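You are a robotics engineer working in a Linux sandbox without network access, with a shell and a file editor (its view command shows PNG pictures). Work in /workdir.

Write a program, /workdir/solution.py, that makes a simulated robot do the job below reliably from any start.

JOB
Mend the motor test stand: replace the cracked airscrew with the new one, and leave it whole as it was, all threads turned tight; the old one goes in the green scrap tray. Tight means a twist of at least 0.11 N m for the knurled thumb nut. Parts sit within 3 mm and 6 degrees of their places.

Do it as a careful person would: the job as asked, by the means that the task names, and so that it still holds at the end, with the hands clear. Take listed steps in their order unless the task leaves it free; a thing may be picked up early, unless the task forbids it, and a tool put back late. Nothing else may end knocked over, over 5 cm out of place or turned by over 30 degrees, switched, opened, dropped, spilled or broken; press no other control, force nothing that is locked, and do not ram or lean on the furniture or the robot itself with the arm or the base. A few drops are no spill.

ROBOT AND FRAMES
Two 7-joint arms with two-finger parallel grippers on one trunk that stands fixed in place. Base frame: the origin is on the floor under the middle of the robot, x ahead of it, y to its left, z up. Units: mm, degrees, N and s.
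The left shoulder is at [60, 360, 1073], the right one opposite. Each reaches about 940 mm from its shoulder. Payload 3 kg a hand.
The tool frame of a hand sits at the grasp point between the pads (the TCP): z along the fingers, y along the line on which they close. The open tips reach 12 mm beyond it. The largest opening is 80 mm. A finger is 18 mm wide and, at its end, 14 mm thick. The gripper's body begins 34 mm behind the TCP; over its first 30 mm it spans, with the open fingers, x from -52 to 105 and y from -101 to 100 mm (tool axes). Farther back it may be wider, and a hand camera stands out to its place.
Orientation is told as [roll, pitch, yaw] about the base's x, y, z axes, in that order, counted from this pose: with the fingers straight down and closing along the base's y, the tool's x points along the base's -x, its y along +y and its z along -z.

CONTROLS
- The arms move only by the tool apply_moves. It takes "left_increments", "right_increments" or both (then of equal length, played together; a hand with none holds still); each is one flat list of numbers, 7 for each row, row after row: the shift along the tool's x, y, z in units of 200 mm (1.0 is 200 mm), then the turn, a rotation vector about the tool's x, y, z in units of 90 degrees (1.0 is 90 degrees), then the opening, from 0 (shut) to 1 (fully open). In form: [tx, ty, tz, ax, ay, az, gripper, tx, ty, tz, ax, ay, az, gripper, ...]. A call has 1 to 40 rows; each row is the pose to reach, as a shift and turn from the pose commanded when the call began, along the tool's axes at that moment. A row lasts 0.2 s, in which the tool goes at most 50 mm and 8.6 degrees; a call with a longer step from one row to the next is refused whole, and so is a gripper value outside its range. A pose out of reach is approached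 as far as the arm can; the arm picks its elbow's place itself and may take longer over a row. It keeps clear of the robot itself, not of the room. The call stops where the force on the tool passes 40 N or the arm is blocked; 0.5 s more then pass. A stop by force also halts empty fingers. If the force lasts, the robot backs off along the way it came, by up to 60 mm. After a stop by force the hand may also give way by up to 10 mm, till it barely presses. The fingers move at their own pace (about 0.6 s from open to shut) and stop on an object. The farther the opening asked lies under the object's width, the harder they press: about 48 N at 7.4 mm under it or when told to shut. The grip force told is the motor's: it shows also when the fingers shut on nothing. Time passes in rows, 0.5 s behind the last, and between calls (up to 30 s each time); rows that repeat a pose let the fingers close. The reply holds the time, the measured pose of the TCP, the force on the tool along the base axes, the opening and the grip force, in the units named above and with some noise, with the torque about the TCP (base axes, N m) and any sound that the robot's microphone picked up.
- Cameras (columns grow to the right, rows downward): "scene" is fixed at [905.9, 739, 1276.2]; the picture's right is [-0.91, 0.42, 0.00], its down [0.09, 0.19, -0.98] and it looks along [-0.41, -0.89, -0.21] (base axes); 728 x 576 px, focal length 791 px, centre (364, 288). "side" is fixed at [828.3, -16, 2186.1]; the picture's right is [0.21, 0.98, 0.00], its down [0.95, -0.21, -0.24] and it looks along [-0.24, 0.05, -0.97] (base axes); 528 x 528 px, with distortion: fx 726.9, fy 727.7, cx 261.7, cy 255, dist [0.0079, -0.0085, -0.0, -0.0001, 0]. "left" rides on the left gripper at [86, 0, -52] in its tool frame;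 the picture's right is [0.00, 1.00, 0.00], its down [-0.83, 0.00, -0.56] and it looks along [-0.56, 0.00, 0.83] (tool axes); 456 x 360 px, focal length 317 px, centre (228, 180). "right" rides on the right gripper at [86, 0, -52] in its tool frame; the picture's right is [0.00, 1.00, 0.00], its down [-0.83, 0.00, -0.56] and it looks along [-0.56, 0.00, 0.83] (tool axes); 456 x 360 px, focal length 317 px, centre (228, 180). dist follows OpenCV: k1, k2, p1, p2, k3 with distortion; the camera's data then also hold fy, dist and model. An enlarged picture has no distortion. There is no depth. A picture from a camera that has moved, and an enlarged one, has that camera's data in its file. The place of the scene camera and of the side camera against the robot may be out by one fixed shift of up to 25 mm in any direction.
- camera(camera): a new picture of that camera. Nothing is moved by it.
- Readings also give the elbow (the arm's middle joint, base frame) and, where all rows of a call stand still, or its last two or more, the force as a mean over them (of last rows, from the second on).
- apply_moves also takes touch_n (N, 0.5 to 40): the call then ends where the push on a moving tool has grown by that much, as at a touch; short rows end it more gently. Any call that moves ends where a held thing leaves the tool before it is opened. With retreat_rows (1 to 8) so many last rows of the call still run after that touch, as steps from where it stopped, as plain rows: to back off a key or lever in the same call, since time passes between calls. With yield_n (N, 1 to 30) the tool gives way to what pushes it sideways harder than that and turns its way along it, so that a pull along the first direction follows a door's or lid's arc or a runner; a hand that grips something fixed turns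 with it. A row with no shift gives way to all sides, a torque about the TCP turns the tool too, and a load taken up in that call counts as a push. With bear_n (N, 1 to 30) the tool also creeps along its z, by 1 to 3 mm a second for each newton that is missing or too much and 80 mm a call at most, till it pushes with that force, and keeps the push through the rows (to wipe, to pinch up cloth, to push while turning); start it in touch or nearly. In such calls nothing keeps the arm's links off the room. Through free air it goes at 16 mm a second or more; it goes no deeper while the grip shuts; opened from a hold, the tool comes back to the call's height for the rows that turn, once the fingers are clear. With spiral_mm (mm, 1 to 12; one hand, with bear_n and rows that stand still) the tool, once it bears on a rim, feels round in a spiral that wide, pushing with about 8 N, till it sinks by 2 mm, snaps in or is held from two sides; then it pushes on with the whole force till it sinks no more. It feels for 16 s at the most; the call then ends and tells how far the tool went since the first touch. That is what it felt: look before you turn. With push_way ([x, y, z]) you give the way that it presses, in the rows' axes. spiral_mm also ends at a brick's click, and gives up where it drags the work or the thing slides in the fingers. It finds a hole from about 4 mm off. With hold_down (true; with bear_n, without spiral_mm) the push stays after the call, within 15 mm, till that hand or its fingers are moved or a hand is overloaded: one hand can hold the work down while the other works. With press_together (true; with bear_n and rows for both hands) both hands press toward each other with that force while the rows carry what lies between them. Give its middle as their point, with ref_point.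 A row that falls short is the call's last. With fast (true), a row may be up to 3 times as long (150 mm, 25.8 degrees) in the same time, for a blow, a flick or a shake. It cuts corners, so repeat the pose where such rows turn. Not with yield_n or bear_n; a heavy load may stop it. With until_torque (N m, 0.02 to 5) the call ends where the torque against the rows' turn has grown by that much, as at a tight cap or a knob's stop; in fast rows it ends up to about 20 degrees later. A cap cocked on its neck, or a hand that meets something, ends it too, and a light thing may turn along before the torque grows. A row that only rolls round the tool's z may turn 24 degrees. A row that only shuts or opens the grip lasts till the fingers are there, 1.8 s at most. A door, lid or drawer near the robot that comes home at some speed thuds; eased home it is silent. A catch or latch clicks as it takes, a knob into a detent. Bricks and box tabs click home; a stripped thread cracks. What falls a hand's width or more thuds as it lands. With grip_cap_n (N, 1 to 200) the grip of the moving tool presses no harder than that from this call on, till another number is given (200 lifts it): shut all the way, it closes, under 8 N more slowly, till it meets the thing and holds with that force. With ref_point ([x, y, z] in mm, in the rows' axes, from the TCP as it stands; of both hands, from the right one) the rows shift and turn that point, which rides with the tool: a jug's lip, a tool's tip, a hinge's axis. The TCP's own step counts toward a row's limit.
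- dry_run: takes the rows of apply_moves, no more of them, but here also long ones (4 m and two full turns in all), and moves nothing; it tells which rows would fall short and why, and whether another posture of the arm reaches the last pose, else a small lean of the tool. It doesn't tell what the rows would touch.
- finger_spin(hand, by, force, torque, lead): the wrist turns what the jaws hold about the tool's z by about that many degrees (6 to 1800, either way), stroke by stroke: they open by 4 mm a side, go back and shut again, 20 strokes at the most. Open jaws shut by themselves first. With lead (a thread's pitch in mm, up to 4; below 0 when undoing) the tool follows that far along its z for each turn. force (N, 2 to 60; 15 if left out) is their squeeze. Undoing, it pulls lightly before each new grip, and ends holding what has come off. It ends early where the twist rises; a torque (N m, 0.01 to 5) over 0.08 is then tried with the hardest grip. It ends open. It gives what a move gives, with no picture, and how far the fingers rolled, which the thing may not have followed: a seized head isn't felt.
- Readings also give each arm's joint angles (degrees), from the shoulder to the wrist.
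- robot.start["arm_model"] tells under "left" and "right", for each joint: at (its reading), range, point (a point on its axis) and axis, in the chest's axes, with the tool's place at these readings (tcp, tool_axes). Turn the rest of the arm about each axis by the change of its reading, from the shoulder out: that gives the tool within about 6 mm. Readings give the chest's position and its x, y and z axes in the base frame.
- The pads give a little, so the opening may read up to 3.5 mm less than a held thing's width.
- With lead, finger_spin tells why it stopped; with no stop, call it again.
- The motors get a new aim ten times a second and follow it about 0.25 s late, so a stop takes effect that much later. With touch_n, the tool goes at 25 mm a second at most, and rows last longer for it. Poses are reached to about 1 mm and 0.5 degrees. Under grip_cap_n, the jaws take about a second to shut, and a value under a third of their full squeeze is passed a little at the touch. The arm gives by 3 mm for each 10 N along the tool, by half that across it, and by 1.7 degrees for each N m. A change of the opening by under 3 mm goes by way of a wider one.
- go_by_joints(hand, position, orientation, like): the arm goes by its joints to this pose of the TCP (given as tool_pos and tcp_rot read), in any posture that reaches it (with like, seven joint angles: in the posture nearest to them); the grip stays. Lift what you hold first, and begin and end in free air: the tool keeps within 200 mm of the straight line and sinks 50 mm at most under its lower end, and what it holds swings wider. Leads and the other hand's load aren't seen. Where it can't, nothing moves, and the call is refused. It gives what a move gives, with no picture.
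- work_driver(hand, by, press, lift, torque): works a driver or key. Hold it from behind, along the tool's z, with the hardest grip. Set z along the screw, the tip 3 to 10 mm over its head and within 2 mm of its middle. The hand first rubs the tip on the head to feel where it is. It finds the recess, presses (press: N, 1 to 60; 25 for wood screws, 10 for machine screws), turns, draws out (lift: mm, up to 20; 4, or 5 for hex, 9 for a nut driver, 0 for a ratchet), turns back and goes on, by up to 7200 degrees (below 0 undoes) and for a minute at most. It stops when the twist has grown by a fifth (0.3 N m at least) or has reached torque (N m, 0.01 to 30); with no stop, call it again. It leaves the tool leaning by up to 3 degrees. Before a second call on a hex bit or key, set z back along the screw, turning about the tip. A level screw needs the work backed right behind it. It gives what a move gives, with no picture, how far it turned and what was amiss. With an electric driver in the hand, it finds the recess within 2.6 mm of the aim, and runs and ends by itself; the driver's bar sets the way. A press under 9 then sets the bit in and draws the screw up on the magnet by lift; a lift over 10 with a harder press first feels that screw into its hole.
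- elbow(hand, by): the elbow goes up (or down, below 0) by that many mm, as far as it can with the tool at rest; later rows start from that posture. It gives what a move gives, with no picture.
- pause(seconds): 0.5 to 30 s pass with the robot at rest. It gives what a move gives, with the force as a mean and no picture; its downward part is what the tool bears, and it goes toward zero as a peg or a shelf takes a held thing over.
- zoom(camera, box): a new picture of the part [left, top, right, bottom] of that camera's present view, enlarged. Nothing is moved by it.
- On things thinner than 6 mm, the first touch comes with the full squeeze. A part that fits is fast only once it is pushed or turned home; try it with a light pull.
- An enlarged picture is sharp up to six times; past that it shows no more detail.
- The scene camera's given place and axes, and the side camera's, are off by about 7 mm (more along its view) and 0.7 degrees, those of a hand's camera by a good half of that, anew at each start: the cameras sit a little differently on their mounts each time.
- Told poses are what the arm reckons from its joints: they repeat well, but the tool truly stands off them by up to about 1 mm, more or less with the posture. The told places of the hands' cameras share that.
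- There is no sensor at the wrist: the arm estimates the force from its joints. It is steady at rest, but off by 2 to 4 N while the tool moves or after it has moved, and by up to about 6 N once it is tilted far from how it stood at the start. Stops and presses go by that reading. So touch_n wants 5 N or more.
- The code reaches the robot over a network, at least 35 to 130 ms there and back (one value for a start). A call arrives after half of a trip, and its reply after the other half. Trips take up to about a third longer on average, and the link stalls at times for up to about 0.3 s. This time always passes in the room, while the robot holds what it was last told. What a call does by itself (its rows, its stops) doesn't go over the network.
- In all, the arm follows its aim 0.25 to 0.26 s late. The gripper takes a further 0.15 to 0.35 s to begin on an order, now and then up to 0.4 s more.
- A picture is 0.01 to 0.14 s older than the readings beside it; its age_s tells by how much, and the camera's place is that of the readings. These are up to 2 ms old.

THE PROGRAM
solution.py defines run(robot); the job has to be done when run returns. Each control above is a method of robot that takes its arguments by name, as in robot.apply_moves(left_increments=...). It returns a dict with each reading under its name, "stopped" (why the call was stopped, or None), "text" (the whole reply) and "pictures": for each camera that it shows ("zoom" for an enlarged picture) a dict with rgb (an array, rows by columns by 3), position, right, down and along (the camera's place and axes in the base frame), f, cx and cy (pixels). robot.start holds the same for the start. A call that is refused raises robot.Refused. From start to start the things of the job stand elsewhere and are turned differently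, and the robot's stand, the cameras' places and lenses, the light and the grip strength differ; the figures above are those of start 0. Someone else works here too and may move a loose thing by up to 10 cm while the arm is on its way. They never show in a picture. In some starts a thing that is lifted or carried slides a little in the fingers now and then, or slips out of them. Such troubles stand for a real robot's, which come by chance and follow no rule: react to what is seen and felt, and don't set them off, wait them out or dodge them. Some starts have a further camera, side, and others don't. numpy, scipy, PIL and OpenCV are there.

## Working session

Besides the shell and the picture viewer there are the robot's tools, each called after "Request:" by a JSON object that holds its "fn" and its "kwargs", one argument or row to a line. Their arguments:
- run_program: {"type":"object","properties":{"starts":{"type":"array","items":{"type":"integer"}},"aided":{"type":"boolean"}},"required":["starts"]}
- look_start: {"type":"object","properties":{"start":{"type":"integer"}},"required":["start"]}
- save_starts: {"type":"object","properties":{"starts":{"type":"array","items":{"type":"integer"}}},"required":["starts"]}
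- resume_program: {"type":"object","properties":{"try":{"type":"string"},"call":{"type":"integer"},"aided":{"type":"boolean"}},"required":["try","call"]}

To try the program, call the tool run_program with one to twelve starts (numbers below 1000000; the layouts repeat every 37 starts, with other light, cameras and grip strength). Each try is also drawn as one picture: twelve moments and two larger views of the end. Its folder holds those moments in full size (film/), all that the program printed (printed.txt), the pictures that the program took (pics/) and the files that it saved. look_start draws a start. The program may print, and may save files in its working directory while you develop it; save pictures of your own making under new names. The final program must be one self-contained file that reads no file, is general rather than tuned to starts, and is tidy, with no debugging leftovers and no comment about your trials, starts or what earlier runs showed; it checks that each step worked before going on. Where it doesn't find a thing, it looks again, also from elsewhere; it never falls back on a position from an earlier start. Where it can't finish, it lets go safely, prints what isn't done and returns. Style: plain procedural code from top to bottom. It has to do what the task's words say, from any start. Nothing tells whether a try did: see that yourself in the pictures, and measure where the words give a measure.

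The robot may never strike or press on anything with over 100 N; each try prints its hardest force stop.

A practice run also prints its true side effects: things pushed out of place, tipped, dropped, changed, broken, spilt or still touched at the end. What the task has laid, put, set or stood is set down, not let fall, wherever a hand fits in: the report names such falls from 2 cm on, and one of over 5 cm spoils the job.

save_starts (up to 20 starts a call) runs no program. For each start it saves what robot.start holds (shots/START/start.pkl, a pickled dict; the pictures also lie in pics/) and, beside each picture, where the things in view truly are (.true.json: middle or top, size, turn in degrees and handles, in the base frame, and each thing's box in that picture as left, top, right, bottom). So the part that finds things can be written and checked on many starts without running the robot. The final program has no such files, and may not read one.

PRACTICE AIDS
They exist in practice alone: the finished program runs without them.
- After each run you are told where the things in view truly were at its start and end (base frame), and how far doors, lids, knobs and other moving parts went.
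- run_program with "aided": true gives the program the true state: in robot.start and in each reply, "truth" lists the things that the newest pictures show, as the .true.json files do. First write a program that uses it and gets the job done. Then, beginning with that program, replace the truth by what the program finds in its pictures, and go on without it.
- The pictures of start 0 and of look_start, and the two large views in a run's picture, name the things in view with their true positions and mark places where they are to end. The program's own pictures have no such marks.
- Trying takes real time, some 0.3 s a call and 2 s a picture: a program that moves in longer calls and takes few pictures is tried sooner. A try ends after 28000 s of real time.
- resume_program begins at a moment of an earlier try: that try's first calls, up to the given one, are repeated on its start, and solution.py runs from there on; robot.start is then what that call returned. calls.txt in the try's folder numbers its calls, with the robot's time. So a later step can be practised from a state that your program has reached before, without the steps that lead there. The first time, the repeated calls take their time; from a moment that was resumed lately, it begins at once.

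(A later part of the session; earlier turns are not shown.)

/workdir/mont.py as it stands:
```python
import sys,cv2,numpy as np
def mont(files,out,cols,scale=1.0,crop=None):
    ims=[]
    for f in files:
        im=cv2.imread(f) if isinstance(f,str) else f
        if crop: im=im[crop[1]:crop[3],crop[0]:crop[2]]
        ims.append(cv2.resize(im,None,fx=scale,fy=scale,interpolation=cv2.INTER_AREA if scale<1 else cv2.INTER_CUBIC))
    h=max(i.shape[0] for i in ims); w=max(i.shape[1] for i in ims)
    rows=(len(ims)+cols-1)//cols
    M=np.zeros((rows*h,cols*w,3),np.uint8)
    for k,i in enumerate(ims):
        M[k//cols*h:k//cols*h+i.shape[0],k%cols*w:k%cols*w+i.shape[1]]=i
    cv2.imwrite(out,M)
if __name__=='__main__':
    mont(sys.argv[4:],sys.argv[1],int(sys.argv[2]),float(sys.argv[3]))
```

```bash
cd /workdir; cat parts/e_find.py parts/f_handle.py
```

```text
# ---------------------------------------------------------------- finding

def calibrate_camera(hand):
    """Find where the camera sits on the hand from the fingers in its pictures."""
    arm, places = job.arms[hand], []
    arm.calibrated = True
    for opening in (58, 44, 30, 51, 37, 64):
        set_fingers(hand, opening)
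        view, (pos, rot) = take_view(hand), pose(hand)
        outline = finger_outline(job.reply[hand + '_opening'])
        seen, _, score = fit([view], lambda eye: outline, pos, rot, [shift(way) for way in view.axes * [[11], [11], [22]]])
        place = arm.camera + (pos - seen) @ rot
        agreeing = [other for other in places if np.linalg.norm(other - place) < 1]
        if agreeing and score > 0.3:
            arm.camera = np.mean(agreeing + [place], 0)
            return
        places.append(place)
    raise Failed(f'the {hand} camera does not show its fingers clearly')


def stand_in_view(view):
    """The best match of a red spinner over an airscrew in a picture: position, rotation, score."""
    fits = [(None, None, 0)]
    for way, distance in patches(view, job.spinner):
        if 150 < distance < 500:
            pos, rot, _ = fit_part([view], job.spinner, view.eye + distance * way - 5 * UP, np.eye(3), 6, distance / 4)
            if colour_match(view, job.spinner, pos, rot) > 0.4 and 150 < np.linalg.norm(pos - view.eye) < 500:
                freedoms = [shift(2 * view.axes[0]), shift(2 * view.axes[1]), shift(25 * unit(pos - view.eye)), twist(8 * UP)]
                fits += [fit([view], stand_outline, pos, turned(yaw), freedoms) for yaw in range(0, 180, 15)]
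    return max(fits, key=lambda result: result[2])


def glimpse_stand():
    """Look over the space ahead from high up until the stand shows; return its spinner's rough pose."""
    for hand, x, y in [('left', 520, 110), ('left', 600, 40), ('right', 520, -200), ('left', 520, 380), ('left', 660, 150)]:
        travel(hand, np.array([x, y, clear_height(hand, 0)]), 0)
        set_fingers(hand, 80)
        pos, rot, score = stand_in_view(take_view(hand))
        if score > 0.3:
            return pos, rot
    raise Failed('the test stand is not to be seen')


def measure_stand():
    """Fix the motor's axis, the bench's height and the airscrew's turn from views from all round."""
    pos, rot = glimpse_stand()
    job.bench = pos[2] - SPINNER_SEAT + 15
    job.main_hand = hand = min(HANDS, key=lambda h: stretch(h, pos, tool_rotation(0)) - 60 * SIDE[h])
    views, weights, pulls, yaws = [], [], [], []
    for turn in (90, 0, -90, 45, -45, 135):
        yaw, slack = MID_YAW[hand] + turn, 5 if views else 14
        travel(hand, in_reach(hand, at_height(pos, clear_height(hand, 0)), tool_rotation(yaw)), yaw)
        view = take_view(hand)
        seen, seen_rot, score = fit([view], stand_outline, pos, rot, [shift(way) for way in slack * np.eye(3)] + [twist(4 * UP)])
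        if score > 0.3:
            pos, rot = fit_part([view], job.spinner, seen, np.eye(3), 2, 4)[0], seen_rot
            job.bench, sight = pos[2] - SPINNER_SEAT, unit(pos - view.eye)
            views.append(view)
            weights.append(np.eye(3) - 0.9 * np.outer(sight, sight))
            pulls.append(weights[-1] @ pos)
            yaws.append(yaw_of(rot))
        if len(views) == 3:
            job.stand.pos = job.motor.pos = np.linalg.solve(sum(weights), sum(pulls)) - SPINNER_SEAT * UP
            job.bench, job.blade_yaw = job.stand.pos[2], np.mean(nearest(np.array(yaws), yaws[0], 180))
            return views
    raise Failed('the test stand cannot be measured')


def survey():
    """Find the stand with its parts, the free bench around it, the new airscrew and the tray."""
    views = measure_stand()
    for part in (job.old, job.nut, job.spinner):
        part.pos, part.rot, part.known = stand_point(part.seat), turned(job.blade_yaw), True
    job.stand.known = job.motor.known = True
    job.new.pos = job.tray.pos = job.stand.pos
    for hand, y, yaw in [('left', 130, -100), ('left', 60, 0), ('right', -140, 0)]:
        views.append(view_from_above(hand, job.stand.pos + [0, y, 0], yaw, 280))
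    job.survey = [(view, bare_bench(view)) for view in views]
    for thing in (job.new, job.tray):
        spot(views[-1:], thing)
        find(thing)
    return True


def find(part):
    """Unless its place is known, look for a part from several sides around where it last was, then farther off."""
    if part.known:
        return
    for offset in [(0, 0, 0), (0, -170, 0), (0, 170, 0), (150, 0, 0)]:
        target, views = at_height(part.pos, job.bench) + offset, []
        hand = min(HANDS, key=lambda h: stretch(h, target, tool_rotation(0)) + 60 * job.arms[h].resting)
        for turn in (60, -30, -120, 140):
            views.append(view_from_above(hand, target, MID_YAW[hand] + turn * SIDE[hand], 230 if part.length else 180))
            if len(views) > 1 and (spot(views[-2:], part) or spot(views[:-3:-1], part)):
                return
    raise Failed(f'the {part.name} is not to be found')


# ---------------------------------------------------------------- picking up and setting down

def look_closely(hand, part, grip):
    """Bring the open hand just over a part and look; True if it lies where it was thought to be."""
    aim, bore, back = part.pos, part.rot[:, 2], approach(part, part.pos, part.rot, grip)[0]
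    make_way(hand)
    job.arms[hand].opening = part.width + 18
    legs = legs_over(hand, back, grip.yaw, grip.pitch)
    if legs:
        go(hand, *legs)
    if move(hand, (back, 5, grip.yaw, grip.pitch), touch_n=10):
        part.bad_grips.append((aim, hand, grip))
        return False
    if not confirm(take_view(hand), part):
        part.decoys.append(aim)
        part.bad_grips.append((aim, hand, grip))
    return part.known and np.linalg.norm(part.pos - aim) < 5 and part.rot[:, 2] @ bore > 0.95


def reach_down(hand, part, grip):
    """Lower the open fingers round a part; False, with the hand drawn back, if they meet something."""
    grip.yaw = heading(part, part.rot, grip.yaw) + grip.skew
    back, over, point = approach(part, part.pos, part.rot, grip)
    ends = point + FINGER_ENDS @ tool_rotation(grip.yaw, grip.pitch).T
    cramped = not on_shaft(part.pos) and (clearance(ends, part) < 0).any()
    set_fingers(hand, part.width + (9 if cramped else 18) + abs(grip.skew) / 3)
    stop = move(hand, (back, 5, grip.yaw, grip.pitch), (over, 5), (point, 4), touch_n=10)
    if stop and np.linalg.norm(tcp(hand) - point) > 4:
        give_up_grip(hand, part, grip)
        return False
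    return True


def give_up_grip(hand, part, grip):
    part.bad_grips.append((part.pos, hand, grip))
    back, over, _ = approach(part, part.pos, part.rot, grip)
    go(hand, (at_height(tcp(hand), max(tcp(hand)[2], over[2])), 10), (back, 15))


def pick(hand, part, grip):
    """Grip a part and lift it off what it rests on; False if it has to be looked at again."""
    if not (look_closely(hand, part, grip) and reach_down(hand, part, grip)):
        return False
    width = part.width - (3 if grip.along else 0)
    set_fingers(hand, width - 9, grip_cap_n=40)
    if not -3.5 < job.reply[hand + '_opening'] - width < 3.5 + abs(grip.skew) / 2:
        set_fingers(hand, part.width + 12)
        give_up_grip(hand, part, grip)
        return False
    take_hold(hand, part, grip)
    back, over, _ = approach(part, part.pos, part.rot, grip)
    if on_shaft(part.pos):
        lift_off_shaft(hand)
    else:
        go(hand, (at_height(tcp(hand), over[2]), 6), (back, 15))
    return True


def take_hold(hand, part, grip):
    arm = job.arms[hand]
    arm.held, arm.grip, arm.gripped = part, grip, job.reply[hand + '_opening']
    part.known, part.decoys = False, []
    note_load(hand, part.pos, part.rot)
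    arm.offset[1] = 0 if not grip.along else arm.offset[1]


def lift_off_shaft(hand):
    go(hand, (at_height(tcp(hand), clear_height(hand, job.arms[hand].pitch)), 5))


def measure_load(hand):
    """See how the held part sits in the fingers now."""
    part, rot = job.arms[hand].held, pose(hand)[1]
    freedoms = [shift(5 * rot[:, 0]), shift(1.5 * rot[:, 1]), shift(6 * rot[:, 2]), twist(10 * rot[:, 1])]
    freedoms += [twist(14 * rot[:, 2])] if part.length else []
    seen, seen_rot, score = fit([take_view(hand)], part.outline, *load_pose(hand), freedoms)
    if score > 0.3:
        note_load(hand, seen, seen_rot)


def let_go(hand, opening):
    """Open the fingers and draw the hand back to where its camera shows the part."""
    arm = job.arms[hand]
    part, arm.held = arm.held, None
    part.pos, part.rot = load_pose(hand)
    set_fingers(hand, arm.gripped + opening)
    over = tcp(hand) + (26 if on_shaft(part.pos) else 8) * UP
    go(hand, (over, 10), (over - 40 * pose(hand)[1][:, 2], 15))


def set_down(hand, pos, rot, grip, opening=16):
    """Lower the held part until it bears at pos, and let go; False, still holding it, if it meets something else."""
    part, tool = job.arms[hand].held, tool_rotation(grip.yaw, grip.pitch)
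    point = pos - tool @ job.arms[hand].offset
    back = point + 10 * UP - 26 * tool[:, 2]
    travel(hand, back, grip.yaw, grip.pitch)
    stop = move(hand, (point + 10 * UP, 5), (point - 8 * UP, 2), touch_n=6)
    if not stop or np.linalg.norm(tcp(hand) - point) > 9:
        go(hand, (back, 10))
        return False
    let_go(hand, opening)
    part.pos, part.rot = at_height(part.pos, pos[2]), rot
    confirm(take_view(hand), part)
    return True


def set_aside(hand, first=None):
    """Put the held part down on the first free place that the hand can serve and that proves free."""
    part, tried = job.arms[hand].held, []
    for pos, rot in ([first] if first else []) + [place[1:] for place in free_places(part)]:
        if all(apart(pos, other) > 40 for other in tried) and len(tried) < 4:
            grip = best_put(hand, pos, rot)
            if grip is not None:
                if set_down(hand, pos, rot, grip):
                    return
                tried.append(pos)
    raise Failed(f'there is no room to set the {part.name} down')


def fetch(part, goal):
    """Pick a part up so that it can go to the goal, by way of the bench where no one grip serves at both ends."""
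    for _ in range(12):
        find(part)
        plan = plan_carry(all_grips(part, part.pos, part.rot), all_grips(part, *goal))
        if plan:
            if pick(plan.hand, part, plan.pick):
                return plan
        else:
            _, plan, place = stopover(part, goal)
            if pick(plan.hand, part, plan.pick):
                set_aside(plan.hand, place)
    raise Failed(f'the {part.name} cannot be picked up')


def slide_on(hand, grip, force):
    """Lower the held part over the shaft and push it as far as it goes; False if it does not go on."""
    arm, pitch = job.arms[hand], grip.pitch
    for _ in range(3):
        point = stand_point(arm.held.seat) - tool_rotation(grip.yaw, pitch) @ arm.offset
        travel(hand, at_height(point, clear_height(hand, pitch)), grip.yaw, pitch, within=1.2)
        move(hand, (point - 5 * UP, 2.5), touch_n=6)
        for _ in range(2):
            stop = stay(hand, bear_n=force, spiral_mm=3.5, push_way=(-UP @ pose(hand)[1]).tolist())
            if 'sank' in stop and tcp(hand)[2] < point[2] + arm.held.play:
                return True
        lift_off_shaft(hand)
        measure_load(hand)
        pitch -= nearest(tilt_of(load_pose(hand)[1], grip.yaw), 0, arm.held.period)
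    return False


def is_seated(hand, part):
    """Look at a part on the shaft: is it down on its seat?"""
    view = take_view(hand)
    freedoms = [shift(7 * UP), shift(1.5 * view.axes[0])] + ([twist(8 * UP)] if part.length else [])
    part.pos, part.rot, score = fit([view], part.outline, stand_point(part.seat + 1), turned(job.blade_yaw), freedoms)
    part.known = score > 0.28
    return part.known and abs(part.pos[2] - job.bench - part.seat) < 1.8


def grasp_nut():
    """Put the open fingers round the nut on the shaft, straight from above; return the grip, or None."""
    nut, hand = job.nut, job.main_hand
    ways = grips(hand, nut, nut.pos, np.eye(3))
    grip = min(ways[ways.lean == 0], key=lambda way: way.cost, default=None)
    if grip is None or not look_closely(hand, nut, grip) or not on_shaft(nut.pos):
        return None
    nut.pos = at_height(job.stand.pos, max(nut.pos[2], job.bench + NUT_SEAT))
    return grip if reach_down(hand, nut, grip) else None


def turn_nut(hand, by, force, torque):
    """One run of finger strokes on the nut; tell why it stopped."""
    arm = job.arms[hand]
    arm.held = None
    stay(hand, grip_cap_n=200)
    stop = order(hand, 'finger_spin', hand=hand, by=by, force=force, torque=torque, lead=float(np.sign(by) * THREAD_PITCH))
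    arm.yaw, arm.opening = wrist_yaw(hand), job.nut.width + 14
    return stop
```

```bash
cd /workdir; cat parts/g_steps.py; cat dev.py dropx.py build.sh ed.py lg.sh
```

```text
# ---------------------------------------------------------------- the steps

def take_off_spinner():
    spinner = job.spinner
    find(spinner)
    if on_shaft(spinner.pos):
        _, plan, place = stopover(spinner)
        if pick(plan.hand, spinner, plan.pick):
            set_aside(plan.hand, place)
    return spinner.known and not on_shaft(spinner.pos)


def take_off_nut():
    nut, hand = job.nut, job.main_hand
    find(nut)
    if on_shaft(nut.pos):
        place = stopover(nut)[2]
        grip = grasp_nut()
        if grip is None or not unscrew_nut(hand, grip):
            return False
        set_aside(hand, place)
    return nut.known and not on_shaft(nut.pos)


def unscrew_nut(hand, grip):
    """Spin the nut off its thread, turn the wrist back and lift the nut clear."""
    nut, offset = job.nut, job.nut.pos - tcp(hand)
    for by, force in [(-360, 30)] + [(-1080, 15)] * 4:
        if 'come off' in turn_nut(hand, by, force, 0.4):
            nut.pos = tcp(hand) + offset[2] * UP
            take_hold(hand, nut, grip)
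            set_fingers(hand, nut.width - 9, grip_cap_n=40)
            go(hand, (at_height(tcp(hand), job.bench + SHAFT_TOP + nut.below - offset[2]), 2))
            go(hand, (tcp(hand), 2, grip.yaw, 0))
            lift_off_shaft(hand)
            return True
        go(hand, (at_height(job.stand.pos, tcp(hand)[2]), 5), within=1)
    return False


def scrap_old_airscrew():
    old, tray = job.old, job.tray
    find(tray)
    find(old)
    if lies_in_tray(old):
        return True
    bed = (TRAY_FLOOR + old.below) * UP
    plan = fetch(old, (tray.pos + bed, tray.rot))
    hand, grip = plan.hand, plan.put
    travel(hand, approach(old, tray.pos + bed, tray.rot, grip)[0], grip.yaw, grip.pitch)
    if confirm_tray(take_view(hand)):
        grip.yaw = heading(old, tray.rot, grip.yaw)
        if set_down(hand, tray.pos + bed, turned(grip.yaw, 0 if old.rot[2, 2] > 0 else 180), grip, opening=8):
            return old.known and confirm_tray(take_view(hand)) and lies_in_tray(old)
    tray.known = False
    set_aside(hand)
    return False


def lies_in_tray(part):
    tips = (part.pos + np.outer([-89, 89], part.rot[:, 0]) - job.tray.pos) @ job.tray.rot
    return (np.abs(tips) < [108, 34, 18]).all()


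def fit_new_airscrew():
    new = job.new
    plan = fetch(new, (stand_point(new.seat), turned(job.blade_yaw)))
    hand = plan.hand
    if new.rot[2, 2] < 0:
        raise Failed('the new airscrew lies upside down')
    if not slide_on(hand, plan.put, 10):
        set_aside(hand)
        return False
    measure_load(hand)
    error = nearest(yaw_of(load_pose(hand)[1]) - job.blade_yaw, 0, 180)
    if abs(error) > 1.5:
        move(hand, (tcp(hand) + 2 * UP, 1, wrist_yaw(hand) - error, job.arms[hand].pitch))
        move(hand, (tcp(hand) - 5 * UP, 1), touch_n=5)
    let_go(hand, 16)
    return is_seated(hand, new) and abs(nearest(yaw_of(new.rot) - job.blade_yaw, 0, 180)) < 3.5


def fit_nut():
    nut, hand = job.nut, job.main_hand
    find(nut)
    if on_shaft(nut.pos):
        if grasp_nut() is None:
            return False
    else:
        plan = fetch(nut, (stand_point(nut.seat), np.eye(3)))
        if not slide_on(plan.hand, plan.put, 8):
            set_aside(plan.hand)
            return False
        if plan.hand != hand or plan.put.pitch != 0:
            let_go(plan.hand, 16)
            nut.pos, nut.rot, nut.known = at_height(job.stand.pos, nut.pos[2]), np.eye(3), True
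            return False
    for force in (15, 25, 30, 45, 45):
        stop = turn_nut(hand, 900, force, TIGHT)
        if stop:
            break
        go(hand, (stand_point(nut.seat + 9), 5), within=1)
    go(hand, (stand_point(nut.seat + 60), 15))
    return is_seated(hand, nut) and 'torque asked for' in stop


def fit_spinner():
    spinner = job.spinner
    plan = fetch(spinner, (stand_point(spinner.seat), np.eye(3)))
    job.heard = ''
    if not slide_on(plan.hand, plan.put, 14):
        set_aside(plan.hand)
        return False
    let_go(plan.hand, 18)
    return is_seated(plan.hand, spinner) and 'snap' in job.heard


def persist(step):
    """Do a step until its own check passes, picking up again whatever slips."""
    for _ in range(8):
        try:
            if step():
                return
        except Slipped as slip:
            print(f'The {slip} slipped from the fingers.')
    raise Failed('it did not work in eight goes')


def withdraw():
    """Set down whatever is still held and take both hands away."""
    for hand in HANDS:
        try:
            if job.arms[hand].held:
                set_aside(hand)
        except (Failed, Slipped, job.robot.Refused) as trouble:
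            print(f'The {hand} hand could not set its load down: {trouble}')
        try:
            if not job.arms[hand].resting:
                rest(hand)
        except (Failed, Slipped, job.robot.Refused) as trouble:
            print(f'The {hand} hand could not withdraw: {trouble}')


def thing(name, **facts):
    """A thing reaches below and above its position, and covers radius around a line that runs length either way.

    A part rests at one of its tilts, may be held at any of its leans, and serves as well when pitched by its period.
    """
    usual = dict(length=0, below=0, seat=0, tilts=(0,), period=180, pos=None, rot=np.eye(3), known=False)
    return SimpleNamespace(**{**usual, **facts}, name=name, decoys=[], bad_grips=[])


def begin(robot):
    job.robot, job.reply, job.heard = robot, robot.start, ''
    job.bench = 1026.0                  # an upper bound until it is measured
    job.arms = {hand: SimpleNamespace(yaw=wrist_yaw(hand), pitch=0, opening=80, held=None, resting=False,
                                      camera=CAMERA_PLACE, calibrated=False) for hand in HANDS}
    airscrew = dict(outline=airscrew_outline, guesses=airscrew_guesses, least_score=0.33, radius=14, length=76,
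                    below=5.5, above=5.5, width=18, seat=AIRSCREW_SEAT, play=5, tilts=(0, 180), leans=range(-15, 31, 5))
    job.old, job.new = thing('cracked airscrew', **airscrew), thing('new airscrew', **airscrew)
    job.spinner = thing('spinner', outline=spinner_outline, guesses=round_guesses, colour=is_red, profile=SPINNER, least_score=0.36,
                        radius=14, below=12, above=25, width=27, seat=SPINNER_SEAT, play=7,
                        tilts=(0, 106), leans=range(-120, 121, 5), period=360)
    job.nut = thing('thumb nut', outline=nut_outline, guesses=round_guesses, colour=is_brass, profile=NUT, least_score=0.3,
                    radius=10, below=7.5, above=6.5, width=18.7, seat=NUT_SEAT, play=14,
                    tilts=(0, 90), leans=range(-90, 90, 5))
    job.tray = thing('scrap tray', outline=tray_outline, guesses=tray_guesses, least_score=0.15,
                     radius=42, length=72, above=25)
    job.stand, job.motor = thing('stand', radius=32, above=59), thing('motor', radius=21, above=SHAFT_TOP)
    job.things = [job.old, job.new, job.spinner, job.nut, job.tray]


def run(robot):
    begin(robot)
    steps = [('find the stand, the new airscrew and the tray', survey),
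             ('take the spinner off', take_off_spinner),
             ('take the thumb nut off', take_off_nut),
             ('lay the cracked airscrew in the scrap tray', scrap_old_airscrew),
             ('fit the new airscrew', fit_new_airscrew),
             ('screw the thumb nut tight', fit_nut),
             ('push the spinner on', fit_spinner)]
    try:
        while steps:
            persist(steps[0][1])
            steps.pop(0)
        print('The stand is mended.')
    except (Failed, robot.Refused) as trouble:
        print(f'Stopped: {trouble}. Not done: ' + '; '.join(name for name, _ in steps) + '.')
    withdraw()


# ================= development logging (not part of the final program)
import pickle as _pk, traceback as _tb, time as _tm
_log = open('log.txt', 'w', buffering=1)
_n = [0]
np.set_printoptions(suppress=True, precision=1, linewidth=200)
def _say(*a): print(*a, file=_log)
def _desc(a):
    if isinstance(a, SimpleNamespace):
        if hasattr(a, 'name'): return a.name
        if hasattr(a, 'rgb'): return 'view%d' % getattr(a, 'n', -1)
        return '{' + ' '.join('%s=%s' % (k, _desc(v)) for k, v in vars(a).items()) + '}'
    if isinstance(a, np.record): return 'G(y%.0f p%.0f l%d a%d s%d c%.2f)' % tuple(a)
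    if isinstance(a, np.ndarray): return str(a) if a.ndim == 1 else 'R(%.1f,%.2f)' % (yaw_of(a), a[2, 2])
    if isinstance(a, (tuple, list)): return '(' + ','.join(_desc(x) for x in a[:3]) + ')'
    if isinstance(a, float): return '%.2f' % a
    return getattr(a, '__name__', str(a))
def _wrap(name, before=False):
    f = globals()[name]
    def g(*a, **k):
        if before: _say('>>', name, *map(_desc, a))
        r = f(*a, **k)
        parts = [x for x in a if isinstance(x, SimpleNamespace) and hasattr(x, 'name')]
        _say('  <', name, *([] if before else map(_desc, a)), '->', _desc(r), *['@%s %s' % (_desc(p.pos), _desc(p.rot)) for p in parts if p.pos is not None and name != 'fit_part'])
        return r
    g.__name__ = name
    globals()[name] = g
for _f in 'spot confirm confirm_tray is_seated stopover calibrate_camera look_closely reach_down stand_in_view'.split(): _wrap(_f)
for _f in 'pick set_down set_aside slide_on fetch find grasp_nut measure_load take_off_spinner take_off_nut scrap_old_airscrew fit_new_airscrew fit_nut fit_spinner'.split(): _wrap(_f, True)
_note_load = note_load
def note_load(hand, p, r):
    _note_load(hand, p, r); a = job.arms[hand]
    _say('  load', a.offset, 'tilt %.1f yaw %.1f' % (tilt_of(r, wrist_yaw(hand)), yaw_of(r)))
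_order = order
def order(hand, control, /, **k):
    try: return _order(hand, control, **k)
    finally:
        r = job.reply
        extra = [l[:130] for l in r['text'].split('\n') if not l.startswith(('left', 'right', 't:', 'chest', 'stops so'))]
        held = job.arms[hand].held
        tr = [(t['centre'], t['yaw'], t['tilt']) for t in r.get('truth', []) if held and held.name in t['name']]
        _say('    ', hand[0], r['t'], r[hand + '_tool_pos'], r[hand + '_tcp_rot'], 'F', r[hand + '_contact_force'], 'o', r[hand + '_opening'], 'g', r[hand + '_grip_force'],
             {a: b for a, b in k.items() if 'incr' not in a} or '', extra or '', tr or '')
_take = take_view
def take_view(hand):
    v = _take(hand); _n[0] += 1; v.n = _n[0]
    d = dict(vars(v)); d.pop('edges'); d['rgb'] = v.rgb.round().astype(np.uint8); d['pose'] = pose(hand); d['hand'] = hand; d['opening'] = job.reply[hand + '_opening']
    d['bench'] = getattr(job, 'bench', None); d['stand'] = job.stand.pos; d['truth'] = _last.get('truth')
    _pk.dump(d, open('view%03d.pkl' % v.n, 'wb')); _say('   view', v.n, hand)
    return v
_run = run
_last = {}
class _Spy:
    def __init__(self, r): self._r = r
    def __getattr__(self, n): return getattr(self._r, n)
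    def camera(self, **k):
        r = self._r.camera(**k); _last['truth'] = r.get('truth'); return r
def run(robot):
    robot = _Spy(robot)
    t = _tm.time()
    try: _run(robot)
    except Exception: print(_tb.format_exc()[-900:])
    _say('END', job.stand.pos, getattr(job, 'blade_yaw', None), {h: job.arms[h].camera for h in HANDS})
    print('t', job.reply['t'], 'real', round(_tm.time() - t), 'views', _n[0])


# ================= drop experiment (development only)
import copy as _cp
_rng = np.random.default_rng()
_count = [None]; _drops = [0]; _calls = [0]
_P = {'spinner': 0.55, 'thumb nut': 0.5, 'cracked airscrew': 0.55, 'new airscrew': 0.55}
_MAX = 6
_send = send_rows
_hold = take_hold
def take_hold(hand, part, grip):
    _hold(hand, part, grip)
    n = {'spinner': 30, 'thumb nut': 30}.get(part.name, 30)
    _count[0] = int(_rng.integers(6, n)) if _rng.random() < _P[part.name] and _drops[0] < _MAX else None
    if _count[0] and part is job.nut and on_shaft(part.pos): _count[0] += 26
def _save(tag):
    d = {k: v for k, v in vars(job).items() if k not in ('robot', 'reply', 'survey')}
    d['survey'] = [(SimpleNamespace(eye=v.eye, axes=v.axes, f=v.f, centre=v.centre), m) for v, m in job.survey]
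    d = _cp.deepcopy(d)
    for t in d['things']:
        for k in ('outline', 'guesses', 'colour'):
            if hasattr(t, k): setattr(t, k, getattr(t, k).__name__)
    _pk.dump(d, open('state_%s.pkl' % tag, 'wb'))
def send_rows(hand, motions, **options):
    arm = job.arms[hand]
    if arm.held and _count[0] is not None and np.any(motions):
        if _count[0] < len(motions) and 'touch_n' not in options:
            k, _count[0] = _count[0], None
            motions = list(motions)[:k + 3]
            motions += motions[-1:] * 3
            rows = [float(v) for i, m in enumerate(motions) for v in (*m, (arm.opening if i < k else arm.gripped + 10) / 80)]
            part, arm.held = arm.held, None
            order(hand, 'apply_moves', **{hand + '_increments': rows[:280]})
            arm.opening = arm.gripped + 10
            part.pos = load_pose(hand)[0]
            job.reply = job.robot.pause(seconds=1.5)
            _drops[0] += 1
            _say('DROP', _drops[0], part.name, part.pos - job.stand.pos, 't', job.reply['t'])
            _save(_drops[0])
            raise Slipped(part.name)
        _count[0] = max(0, _count[0] - len(motions))
    return _send(hand, motions, **options)
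_spot = spot
def spot(views, part):
    r = _spot(views, part)
    t = next((t for t in _last.get('truth') or [] if part.name in t['name']), None)
    if t and 'centre' in t and part is not job.tray: _say('   truth', np.array(t['centre']), 'rel', np.array(t['centre']) - job.stand.pos, t['yaw'], 'tilt', t.get('tilt'))
    return r
cat prog.py dev.py > solution.py
import glob
def rep(old,new):
    hits=[f for f in glob.glob('/workdir/parts/*.py') if old in open(f).read()]
    assert len(hits)==1 and open(hits[0]).read().count(old)==1,(hits,old)
    s=open(hits[0]).read(); open(hits[0],'w').write(s.replace(old,new))
#!/bin/sh
# lg.sh run pattern [n]: the log without plain motion lines, from the last/first match of pattern on
sed -n "/$2/,\$p" runs/$1/log.txt | grep -vE "^     [lr] .*g [0-9.-]+ +(\{'touch_n': 10\})? *(\[\(.*)?$|^>> find|< find|< pick|< look_cl|< fetch|   view|< set_aside|>> set_aside" | sed -E "s/the force on the tool changed.*/touch/; s/'push_way.*\} //; s/ F \[[^]]*\]//" | cut -c1-${4:-190} | head -${3:-30}
```

```bash
cd /workdir; ls runs | tr '\n' ' ' | cut -c1-3000; echo; grep -l "slipped" runs/*/printed.txt | while read f; do echo "$f: $(grep -E 'slipped|Stopped|mended' $f | tr '\n' ' ' | cut -c1-200)"; done | grep -v "^runs/01[478]"
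```

```text
003_start0 004_start0 005_start0 006_start0 007_start0 008_start0 009_start0 009_start15 009_start8 010_start0 010_start1 010_start10 010_start11 010_start2 010_start3 010_start4 010_start5 010_start6 010_start7 010_start8 010_start9 011_start0 011_start1 011_start15 011_start18 011_start7 011_start8 012_start0 012_start1 012_start15 012_start18 012_start7 012_start8 013_start12 013_start16 013_start2 013_start20 013_start23 013_start27 013_start3 013_start35 013_start4 013_start5 013_start6 013_start9 014_start13 014_start14 014_start17 014_start19 014_start21 014_start22 014_start24 014_start25 014_start26 014_start28 014_start29 014_start30 015_start0 016_start10 016_start13 016_start14 016_start17 016_start19 016_start22 016_start30 016_start31 016_start32 016_start34 016_start36 016_start8 018_start14 018_start40 018_start43 018_start46 018_start49 018_start52 018_start53 018_start57 018_start60 018_start63 018_start66 018_start70 

runs/012_start0/printed.txt: The thumb nut slipped from the fingers. Stopped: the thumb nut is not to be found. Not done: take the thumb nut off; lay the cracked airscrew in the scrap tray; fit the new airscrew; screw the thumb n
runs/012_start1/printed.txt: The cracked airscrew slipped from the fingers. Stopped: the cracked airscrew is not to be found. Not done: lay the cracked airscrew in the scrap tray; fit the new airscrew; screw the thumb nut tight; 
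runs/012_start7/printed.txt: The cracked airscrew slipped from the fingers. Stopped: there is no way to move the cracked airscrew by a free place on the bench. Not done: lay the cracked airscrew in the scrap tray; fit the new air
runs/016_start10/printed.txt: The spinner slipped from the fingers. Stopped: no hand can take the spinner from where it lies. Not done: push the spinner on. 
runs/016_start32/printed.txt: The thumb nut slipped from the fingers. The stand is mended. 
runs/016_start34/printed.txt: The spinner slipped from the fingers. The stand is mended. 
```

```bash
cd /workdir; ls runs/018_start49 | head -50; cat vw.py; cat runs/018_start49/calls.txt | head -5; nproc
```

```text
calls.txt
film
film.png
log.txt
pics
printed.txt
solution.py
state_1.pkl
view001.pkl
view002.pkl
view003.pkl
view004.pkl
view005.pkl
view006.pkl
view007.pkl
view008.pkl
view009.pkl
view010.pkl
view011.pkl
view012.pkl
view013.pkl
view014.pkl
view015.pkl
view016.pkl
view017.pkl
view018.pkl
view019.pkl
view020.pkl
view021.pkl
view022.pkl
view023.pkl
view024.pkl
view025.pkl
view026.pkl
view027.pkl
view028.pkl
view029.pkl
view030.pkl
view031.pkl
view032.pkl
view033.pkl
view034.pkl
view035.pkl
view036.pkl
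view037.pkl
view038.pkl
view039.pkl
view040.pkl
view041.pkl
view042.pkl
import sys,pickle,numpy as np,cv2
from mont import mont
def V(run,n): return pickle.load(open('runs/%s/view%03d.pkl'%(run,n),'rb'))
if __name__=='__main__':
    ims=[]
    for a in sys.argv[1:]:
        run,ns=a.split(':')
        for n in ns.split(','):
            im=V(run,int(n))['rgb'].copy(); cv2.putText(im,run[4:]+':'+n,(4,14),0,0.5,(255,255,0),1); ims.append(im)
    cols=min(3,len(ims))
    while len(ims)%cols: ims.append(0*ims[0])
    out=np.vstack([np.hstack(ims[i:i+cols]) for i in range(0,len(ims),cols)])
    cv2.imwrite('v/m.png',out[...,::-1])
1 2.8 s apply_moves
2 5.6 s apply_moves
3 7.4 s apply_moves
4 7.5 s camera
5 9.3 s apply_moves
2
```

```bash
cd /workdir; for s in 49 57 70 52 60; do echo "== $s"; grep -nE "DROP|truth" runs/018_start$s/log.txt | cut -c1-150 | awk '!s[substr($0,index($0,":"),40)]++' | head -8; done; python3 - <<'E'
import glob
from PIL import Image
print(sorted(glob.glob('runs/018_start49/film/*'))[:20])
E
```

```text
== 49
30:   truth [600.  70. 890.] rel [ -10.1 -135.2   21.8] 0.0 tilt 0
126:DROP 1 cracked airscrew [ -44.2 -197.2  135.7] t 326.4
137:   truth [569.  52. 874.] rel [ -41.1 -153.2    5.8] -7.0 tilt 5
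220:   truth [570.  53. 874.] rel [ -40.1 -152.2    5.8] -4.0 tilt 5
== 57
30:   truth [ 650. -130.  890.] rel [ -10.3 -134.9   21.9] 0.0 tilt 0
56:DROP 1 spinner [ 49.6 110.5  48.6] t 66.7
65:   truth [710. 116. 886.] rel [ 49.7 111.1  17.9] -90.0 tilt 0
107:   truth [660.   5. 990.] rel [ -0.3   0.1 121.9] -101.0 tilt 0
129:DROP 2 thumb nut [80.1 89.6 43.8] t 362.0
139:   truth [741.  96. 875.] rel [80.7 91.1  6.9] 154.0 tilt 0
165:DROP 3 cracked airscrew [ -16.3 -222.3  135.8] t 401.6
177:   truth [ 654. -165.  873.] rel [  -6.3 -169.9    4.9] 7.0 tilt 0
== 70
30:   truth [650. -30. 890.] rel [  -9.9 -134.7   22. ] 0.0 tilt 0
126:DROP 1 cracked airscrew [  15.8 -143.9  136.2] t 332.4
137:   truth [675.  16. 875.] rel [ 15.1 -88.7   7. ] -45.0 tilt 5
== 52
30:   truth [750. -80. 890.] rel [  -9.8 -134.8   22.2] 0.0 tilt 0
128:DROP 1 cracked airscrew [-99.9  80.8  88.7] t 333.4
139:   truth [662. 134. 873.] rel [-97.8  79.2   5.2] -75.0 tilt 0
159:DROP 2 cracked airscrew [-100.6   76.8  136.7] t 372.3
170:   truth [664. 134. 873.] rel [-95.8  79.2   5.2] -74.0 tilt 0
190:DROP 3 cracked airscrew [-101.3   76.3  135.7] t 417.1
201:   truth [659. 130. 873.] rel [-100.8   75.2    5.2] -73.0 tilt 0
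255:DROP 4 new airscrew [ -21.9 -133.5  135.9] t 500.1
== 60
30:   truth [650. -30. 890.] rel [ -10.1 -135.1   22.4] 0.0 tilt 0
130:DROP 1 cracked airscrew [ -12.8 -229.8   45.5] t 341.1
143:   truth [ 647. -126.  877.] rel [ -13.1 -231.1    9.4] -166.0 tilt 0
174:DROP 2 new airscrew [ -0.9  -0.9 135. ] t 389.7
184:   truth [591. 111. 873.] rel [-69.1   5.9   5.4] -108.0 tilt 180
218:   truth [ 634.  140. 1089.] rel [-26.1  34.9 221.4] 88.0 tilt 161
224:   truth [ 620.   67. 1089.] rel [-40.1 -38.1 221.4] -2.0 tilt 161
243:   truth [ 500.  448. 1083.] rel [-160.1  342.9  215.4] -176.0 tilt 161
['runs/018_start49/film/00_0s.png', 'runs/018_start49/film/01_20s.png', 'runs/018_start49/film/02_32s.png', 'runs/018_start49/film/03_59s.png', 'runs/018_start49/film/04_80s.png', 'runs/018_start49/film/05_192s.png', 'runs/018_start49/film/06_289s.png', 'runs/018_start49/film/07_344s.png', 'runs/018_start49/film/08_407s.png', 'runs/018_start49/film/09_485s.png', 'runs/018_start49/film/10_540s.png', 'runs/018_start49/film/11_635s.png']
```

```bash
cd /workdir; for r in 012_start0 012_start1 012_start7 016_start10 016_start32 016_start34; do echo "== $r"; grep -n -B4 -A0 "left the tool" runs/$r/log.txt | grep -E "^[0-9]+[-:]     [lr] " | sed -E "s/ F \[[^]]*\]//" | cut -c1-130 | tail -4; grep END runs/$r/log.txt | cut -c1-50; done
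```

```text
== 012_start0
END [610.  154.8 867.7] 114.83333317935464 {'left'
== 012_start1
END [709.3  54.  867.3] 114.92307673509303 {'left'
== 012_start7
END [710.  105.1 867.2] 114.30769221140787 {'left'
== 016_start10
END [760.2 155.1 867.5] 114.91877774555483 {'left'
== 016_start32
END [710.2   4.8 866.9] 115.1222221960624 {'left':
== 016_start34
END [709.2   4.9 867.5] 114.76666662991045 {'left'
```

```bash
cd /workdir; for r in 012_start0 012_start1 012_start7 016_start10 016_start32 016_start34; do echo "== $r"; awk '/^ +[lr] [0-9]/{ if (match($0,/ o [0-9.]+/)) {o=substr($0,RSTART+3,RLENGTH-3)+0; buf[n++%4]=$0; if ((o<18 && o>0 || /left the/) && prev>=o+3 && o<prev-3 && prev<28 && !done) {for(i=n-4;i<n;i++) print buf[i%4]; done=1}; prev=o}}' runs/$r/log.txt | sed -E "s/ F \[[^]]*\]//" | cut -c1-130; done
```

```text
== 012_start0
== 012_start1
== 012_start7
     l 357.2 [629.5, 185.8, 882.3] [-0.3, 14.0, -75.0] o 36.0 g 0.1 {'touch_n': 10}  
     l 359.5 [629.5, 185.7, 882.1] [-0.3, 14.0, -75.0] o 18.1 g 33.1 {'grip_cap_n': 40}  
     l 361.5 [629.4, 186.1, 908.2] [0.1, 14.3, -74.9] o 18.1 g 32.7 {'grip_cap_n': 40}  [([630.0, 185.0, 900.0], -74.0, 0)]
     l 363.5 [628.7, 186.9, 1018.6] [-0.1, 13.7, -75.0] o 12.2 g 0.1  ['heard: thud'] [([628.0, 186.0, 875.0], -71.0, 1)]
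== 016_start10
== 016_start32
== 016_start34
```

```bash
cd /workdir; for s in 49 57 70 52; do grep -n -A14 "DROP [134] .*airscrew" runs/018_start$s/log.txt | grep -E "view [0-9]" | tr '\n' ' ' | cut -c1-200; echo; done
```

```text
133-   view 17 left 135-   view 18 left 

173-   view 22 right 175-   view 23 right 

133-   view 17 left 135-   view 18 left 

135-   view 17 left 137-   view 18 left 197-   view 23 left 199-   view 24 left 262-   view 30 right 264-   view 31 right 
```

```bash
cd /workdir; python3 vw.py 018_start49:17,18 018_start57:22,23 018_start70:17,18; for r in 012_start0 012_start1 016_start10 016_start32 016_start34; do echo "== $r"; grep -B3 -m1 -E "thud|left the t" runs/$r/log.txt | sed -E "s/ F \[[^]]*\]//" | cut -c1-150; done
```

```text
== 012_start0
     l 254.7 [610.1, 155.1, 997.6] [0.2, -0.1, 76.9] o 30.7 g 0.0 {'hand': 'left', 'by': -1080, 'force': 15, 'torque': 0.4, 'lead': -1.0} ['fingers ro
     l 256.2 [610.1, 155.1, 997.6] [0.2, -0.1, 76.9] o 32.9 g 0.0   
     l 274.1 [609.9, 154.9, 1003.0] [0.1, -0.1, 77.3] o 18.7 g 12.3 {'hand': 'left', 'by': -1080, 'force': 15, 'torque': 0.4, 'lead': -1.0} ['fingers 
     l 278.5 [609.7, 154.9, 1029.2] [0.1, 0.0, 77.3] o 0.0 g 23.1 {'grip_cap_n': 40} ['heard: thud'] 
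== 012_start1
== 016_start10
== 016_start32
== 016_start34
```

View /workdir/v/m.png

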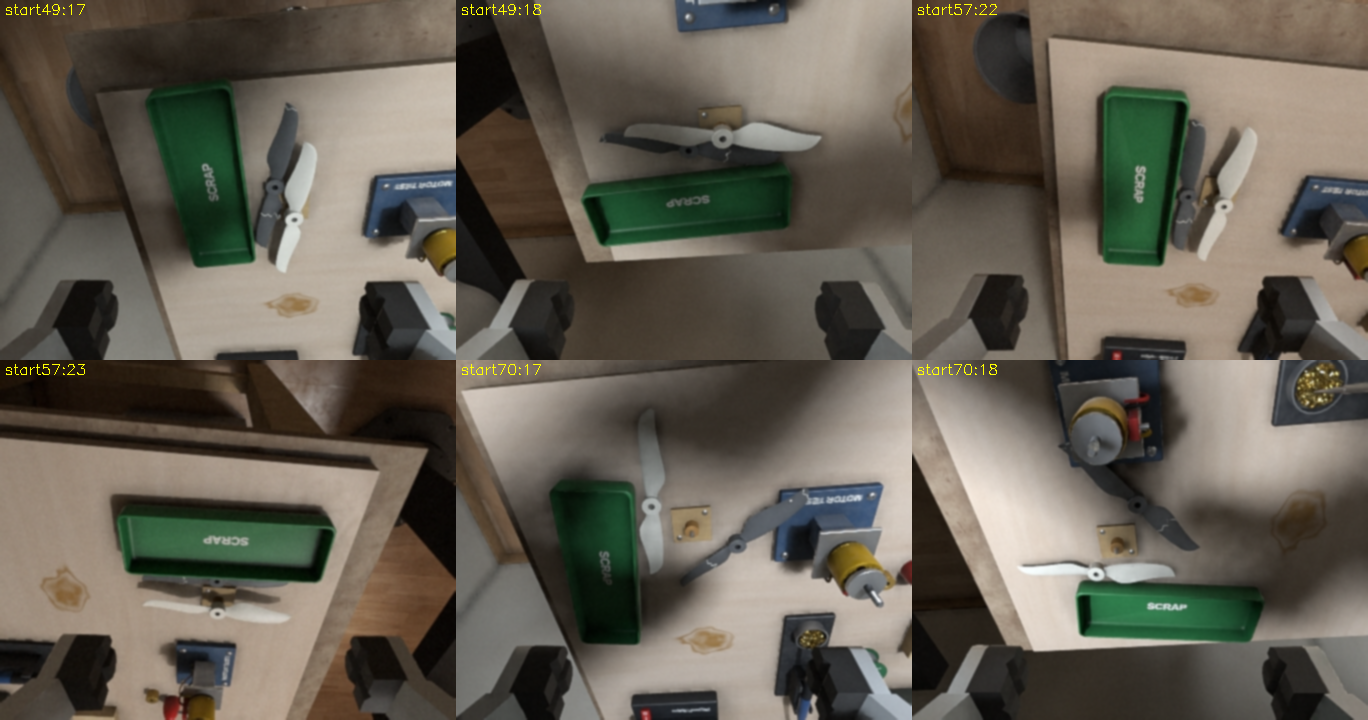

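```bash
cd /workdir; cat t_shade.py; cat o3.py | head -50; cat off3.py | head -40
```

```text
from off3 import *
import random
fresh()
out={'cracked':[], 'new air':[]}
files=sorted(glob.glob('runs/018_*/view*.pkl')+glob.glob('runs/013_*/view*.pkl')+glob.glob('runs/016_*/view*.pkl'))
mid=np.array([((a[0]+b[0])/2,(a[1]+b[1])/2+d,0.3) for a,b in zip(BLADE[2:7],BLADE[15:10:-1]) for d in (-4,0,4)])
for f in files:
    d=pickle.load(open(f,'rb')); v=SimpleNamespace(**d); v.rgb=d['rgb'].astype(np.float32)
    for name in out:
        t=tr(v,name)
        if not t or t['centre'][2]>900 or 10<t['tilt']<170: continue
        c=np.array(t['centre'],float); rot=turned(t['yaw'],0 if t['tilt']<90 else 180)
        pts=np.stack([mid,mid*[-1,-1,1]])
        px=project(v,c+pts@rot.T)
        if not ((px>0)&(px<[456,265])).all(): continue
        b=np.median(sample(v.rgb,px),1)     # two blades, rgb
        lum=v.rgb.mean(2)
        ar=project(v,c+np.concatenate([ring(r,0) for r in (40,60,80,100)])[None])
        s=sample(v.rgb,ar)[0]; s=s[s.sum(1)>0]
        ref=np.percentile(s.mean(1),65)
        out[name].append((b.mean(1).min()/ref,b.mean(1).max()/ref,b.mean()/np.percentile(lum,70),(b[:,2].sum()/b[:,0].sum())/np.median((s[:,2]+1)/(s[:,0]+1))))
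np.set_printoptions(precision=2)
for k,o in out.items():
    print(k,len(o)); print(np.percentile(o,[0,1,5,25,50,75,95,99,100],axis=0).T)
from off3 import *
import json
def truth(s):
    T={}
    for f in glob.glob('shots/%d/pics/*.true.json'%s):
        d=json.load(open(f)); d=d if isinstance(d,list) else d.get('things',d)
        for t in d: T[t['name']]=t
    return T
setup('014_start8' if os.path.exists('runs/014_start8') else '013_start9'); o8=job.stand.pos.copy(); U=P.unseen
G=lambda g:'y%.0f p%.0f a%d'%(g.yaw,g.pitch,g.along)
f=lambda pl:'%s %s>%s c%.1f'%(pl.hand[0],G(pl.pick),G(pl.put),pl.cost)
for s in map(int,sys.argv[1:]) if len(sys.argv)>1 else range(37):
    T=truth(s)
    o=np.array(T['spinner']['centre'][:2]+[867.6]); P.unseen=lambda p:U(p-o+o8)
    job.stand.pos=job.motor.pos=o; job.bench=o[2]
    job.main_hand=min(HANDS, key=lambda h: stretch(h, stand_point(123), tool_rotation(0)) - 60 * SIDE[h])
    for p in (job.old,job.nut,job.spinner): p.pos,p.rot,p.known=stand_point(p.seat),turned(-65),True
    job.new.pos=o+[-10,-135,22]; job.new.rot=np.eye(3); job.new.known=True
    if 'green scrap tray' not in T: print(s,'none'); continue
    t=T['green scrap tray']
    job.tray.pos=np.array(t['top'][:2]+[867.6]); job.tray.rot=turned(t['yaw']+90); job.tray.known=True
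    out=[s,o[:2].round().astype(int),job.main_hand[0],(job.tray.pos-o)[:2].round().astype(int)]
    t=time.time()
    try:
      for part in (job.spinner,job.nut):
        _,pl,place=stopover(part); out+=[(place[0]-o)[:2].astype(int)]+([f(pl)] if pl.pick.pitch or pl.hand!=job.main_hand else []); part.pos,part.rot=place
      for part,goal in ((job.old,(job.tray.pos+9.5*UP,job.tray.rot)),(job.new,(stand_point(103.5),turned(-65))),(job.nut,(stand_point(116.5),np.eye(3))),(job.spinner,(stand_point(123),np.eye(3)))):
        for k in range(3):
            pl=plan_carry(all_grips(part,part.pos,part.rot),all_grips(part,*goal))
            if pl: break
            _,pl,place=stopover(part,goal); out+=['[',f(pl),(place[0]-o)[:2].astype(int),round(yaw_of(place[1])),']']; part.pos,part.rot=place
        if part.length or pl.pick.pitch or pl.hand!=job.main_hand: out+=[f(pl),'|']
        part.pos,part.rot=goal
    except Failed as e: out.append('FAILED %s'%e)
    print(*out,round(time.time()-t,1))
import pickle,time,glob,os,sys,numpy as np,cv2
import prog as P
from prog import *
from vw import V
np.set_printoptions(suppress=True,precision=1,linewidth=200)
def mk(run,n):
    d=V(run,n); v=SimpleNamespace(**d); v.rgb=d['rgb'].astype(np.float32); v.edges=edge_map(v.rgb); return v
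def fresh(): begin(SimpleNamespace(start=pickle.load(open('shots/0/start.pkl','rb'))))
def tr(v,name): return next((t for t in getattr(v,'truth',None) or [] if name in t['name']),None)
def setup(run,ns=(4,5,6,7,8,11)):
    fresh()
    vs=[mk(run,n) for n in ns]
    job.bench=vs[-1].bench; job.stand.pos=job.motor.pos=vs[-1].stand; job.stand.known=job.motor.known=True; job.main_hand='left'; job.blade_yaw=-65
    job.survey=[(v,bare_bench(v)) for v in vs]
    for p in (job.old,job.nut,job.spinner): p.pos,p.rot,p.known=stand_point(p.seat),turned(-65),True
    spot(vs[-1:],job.new); spot(vs[-1:],job.tray)
    return vs
```

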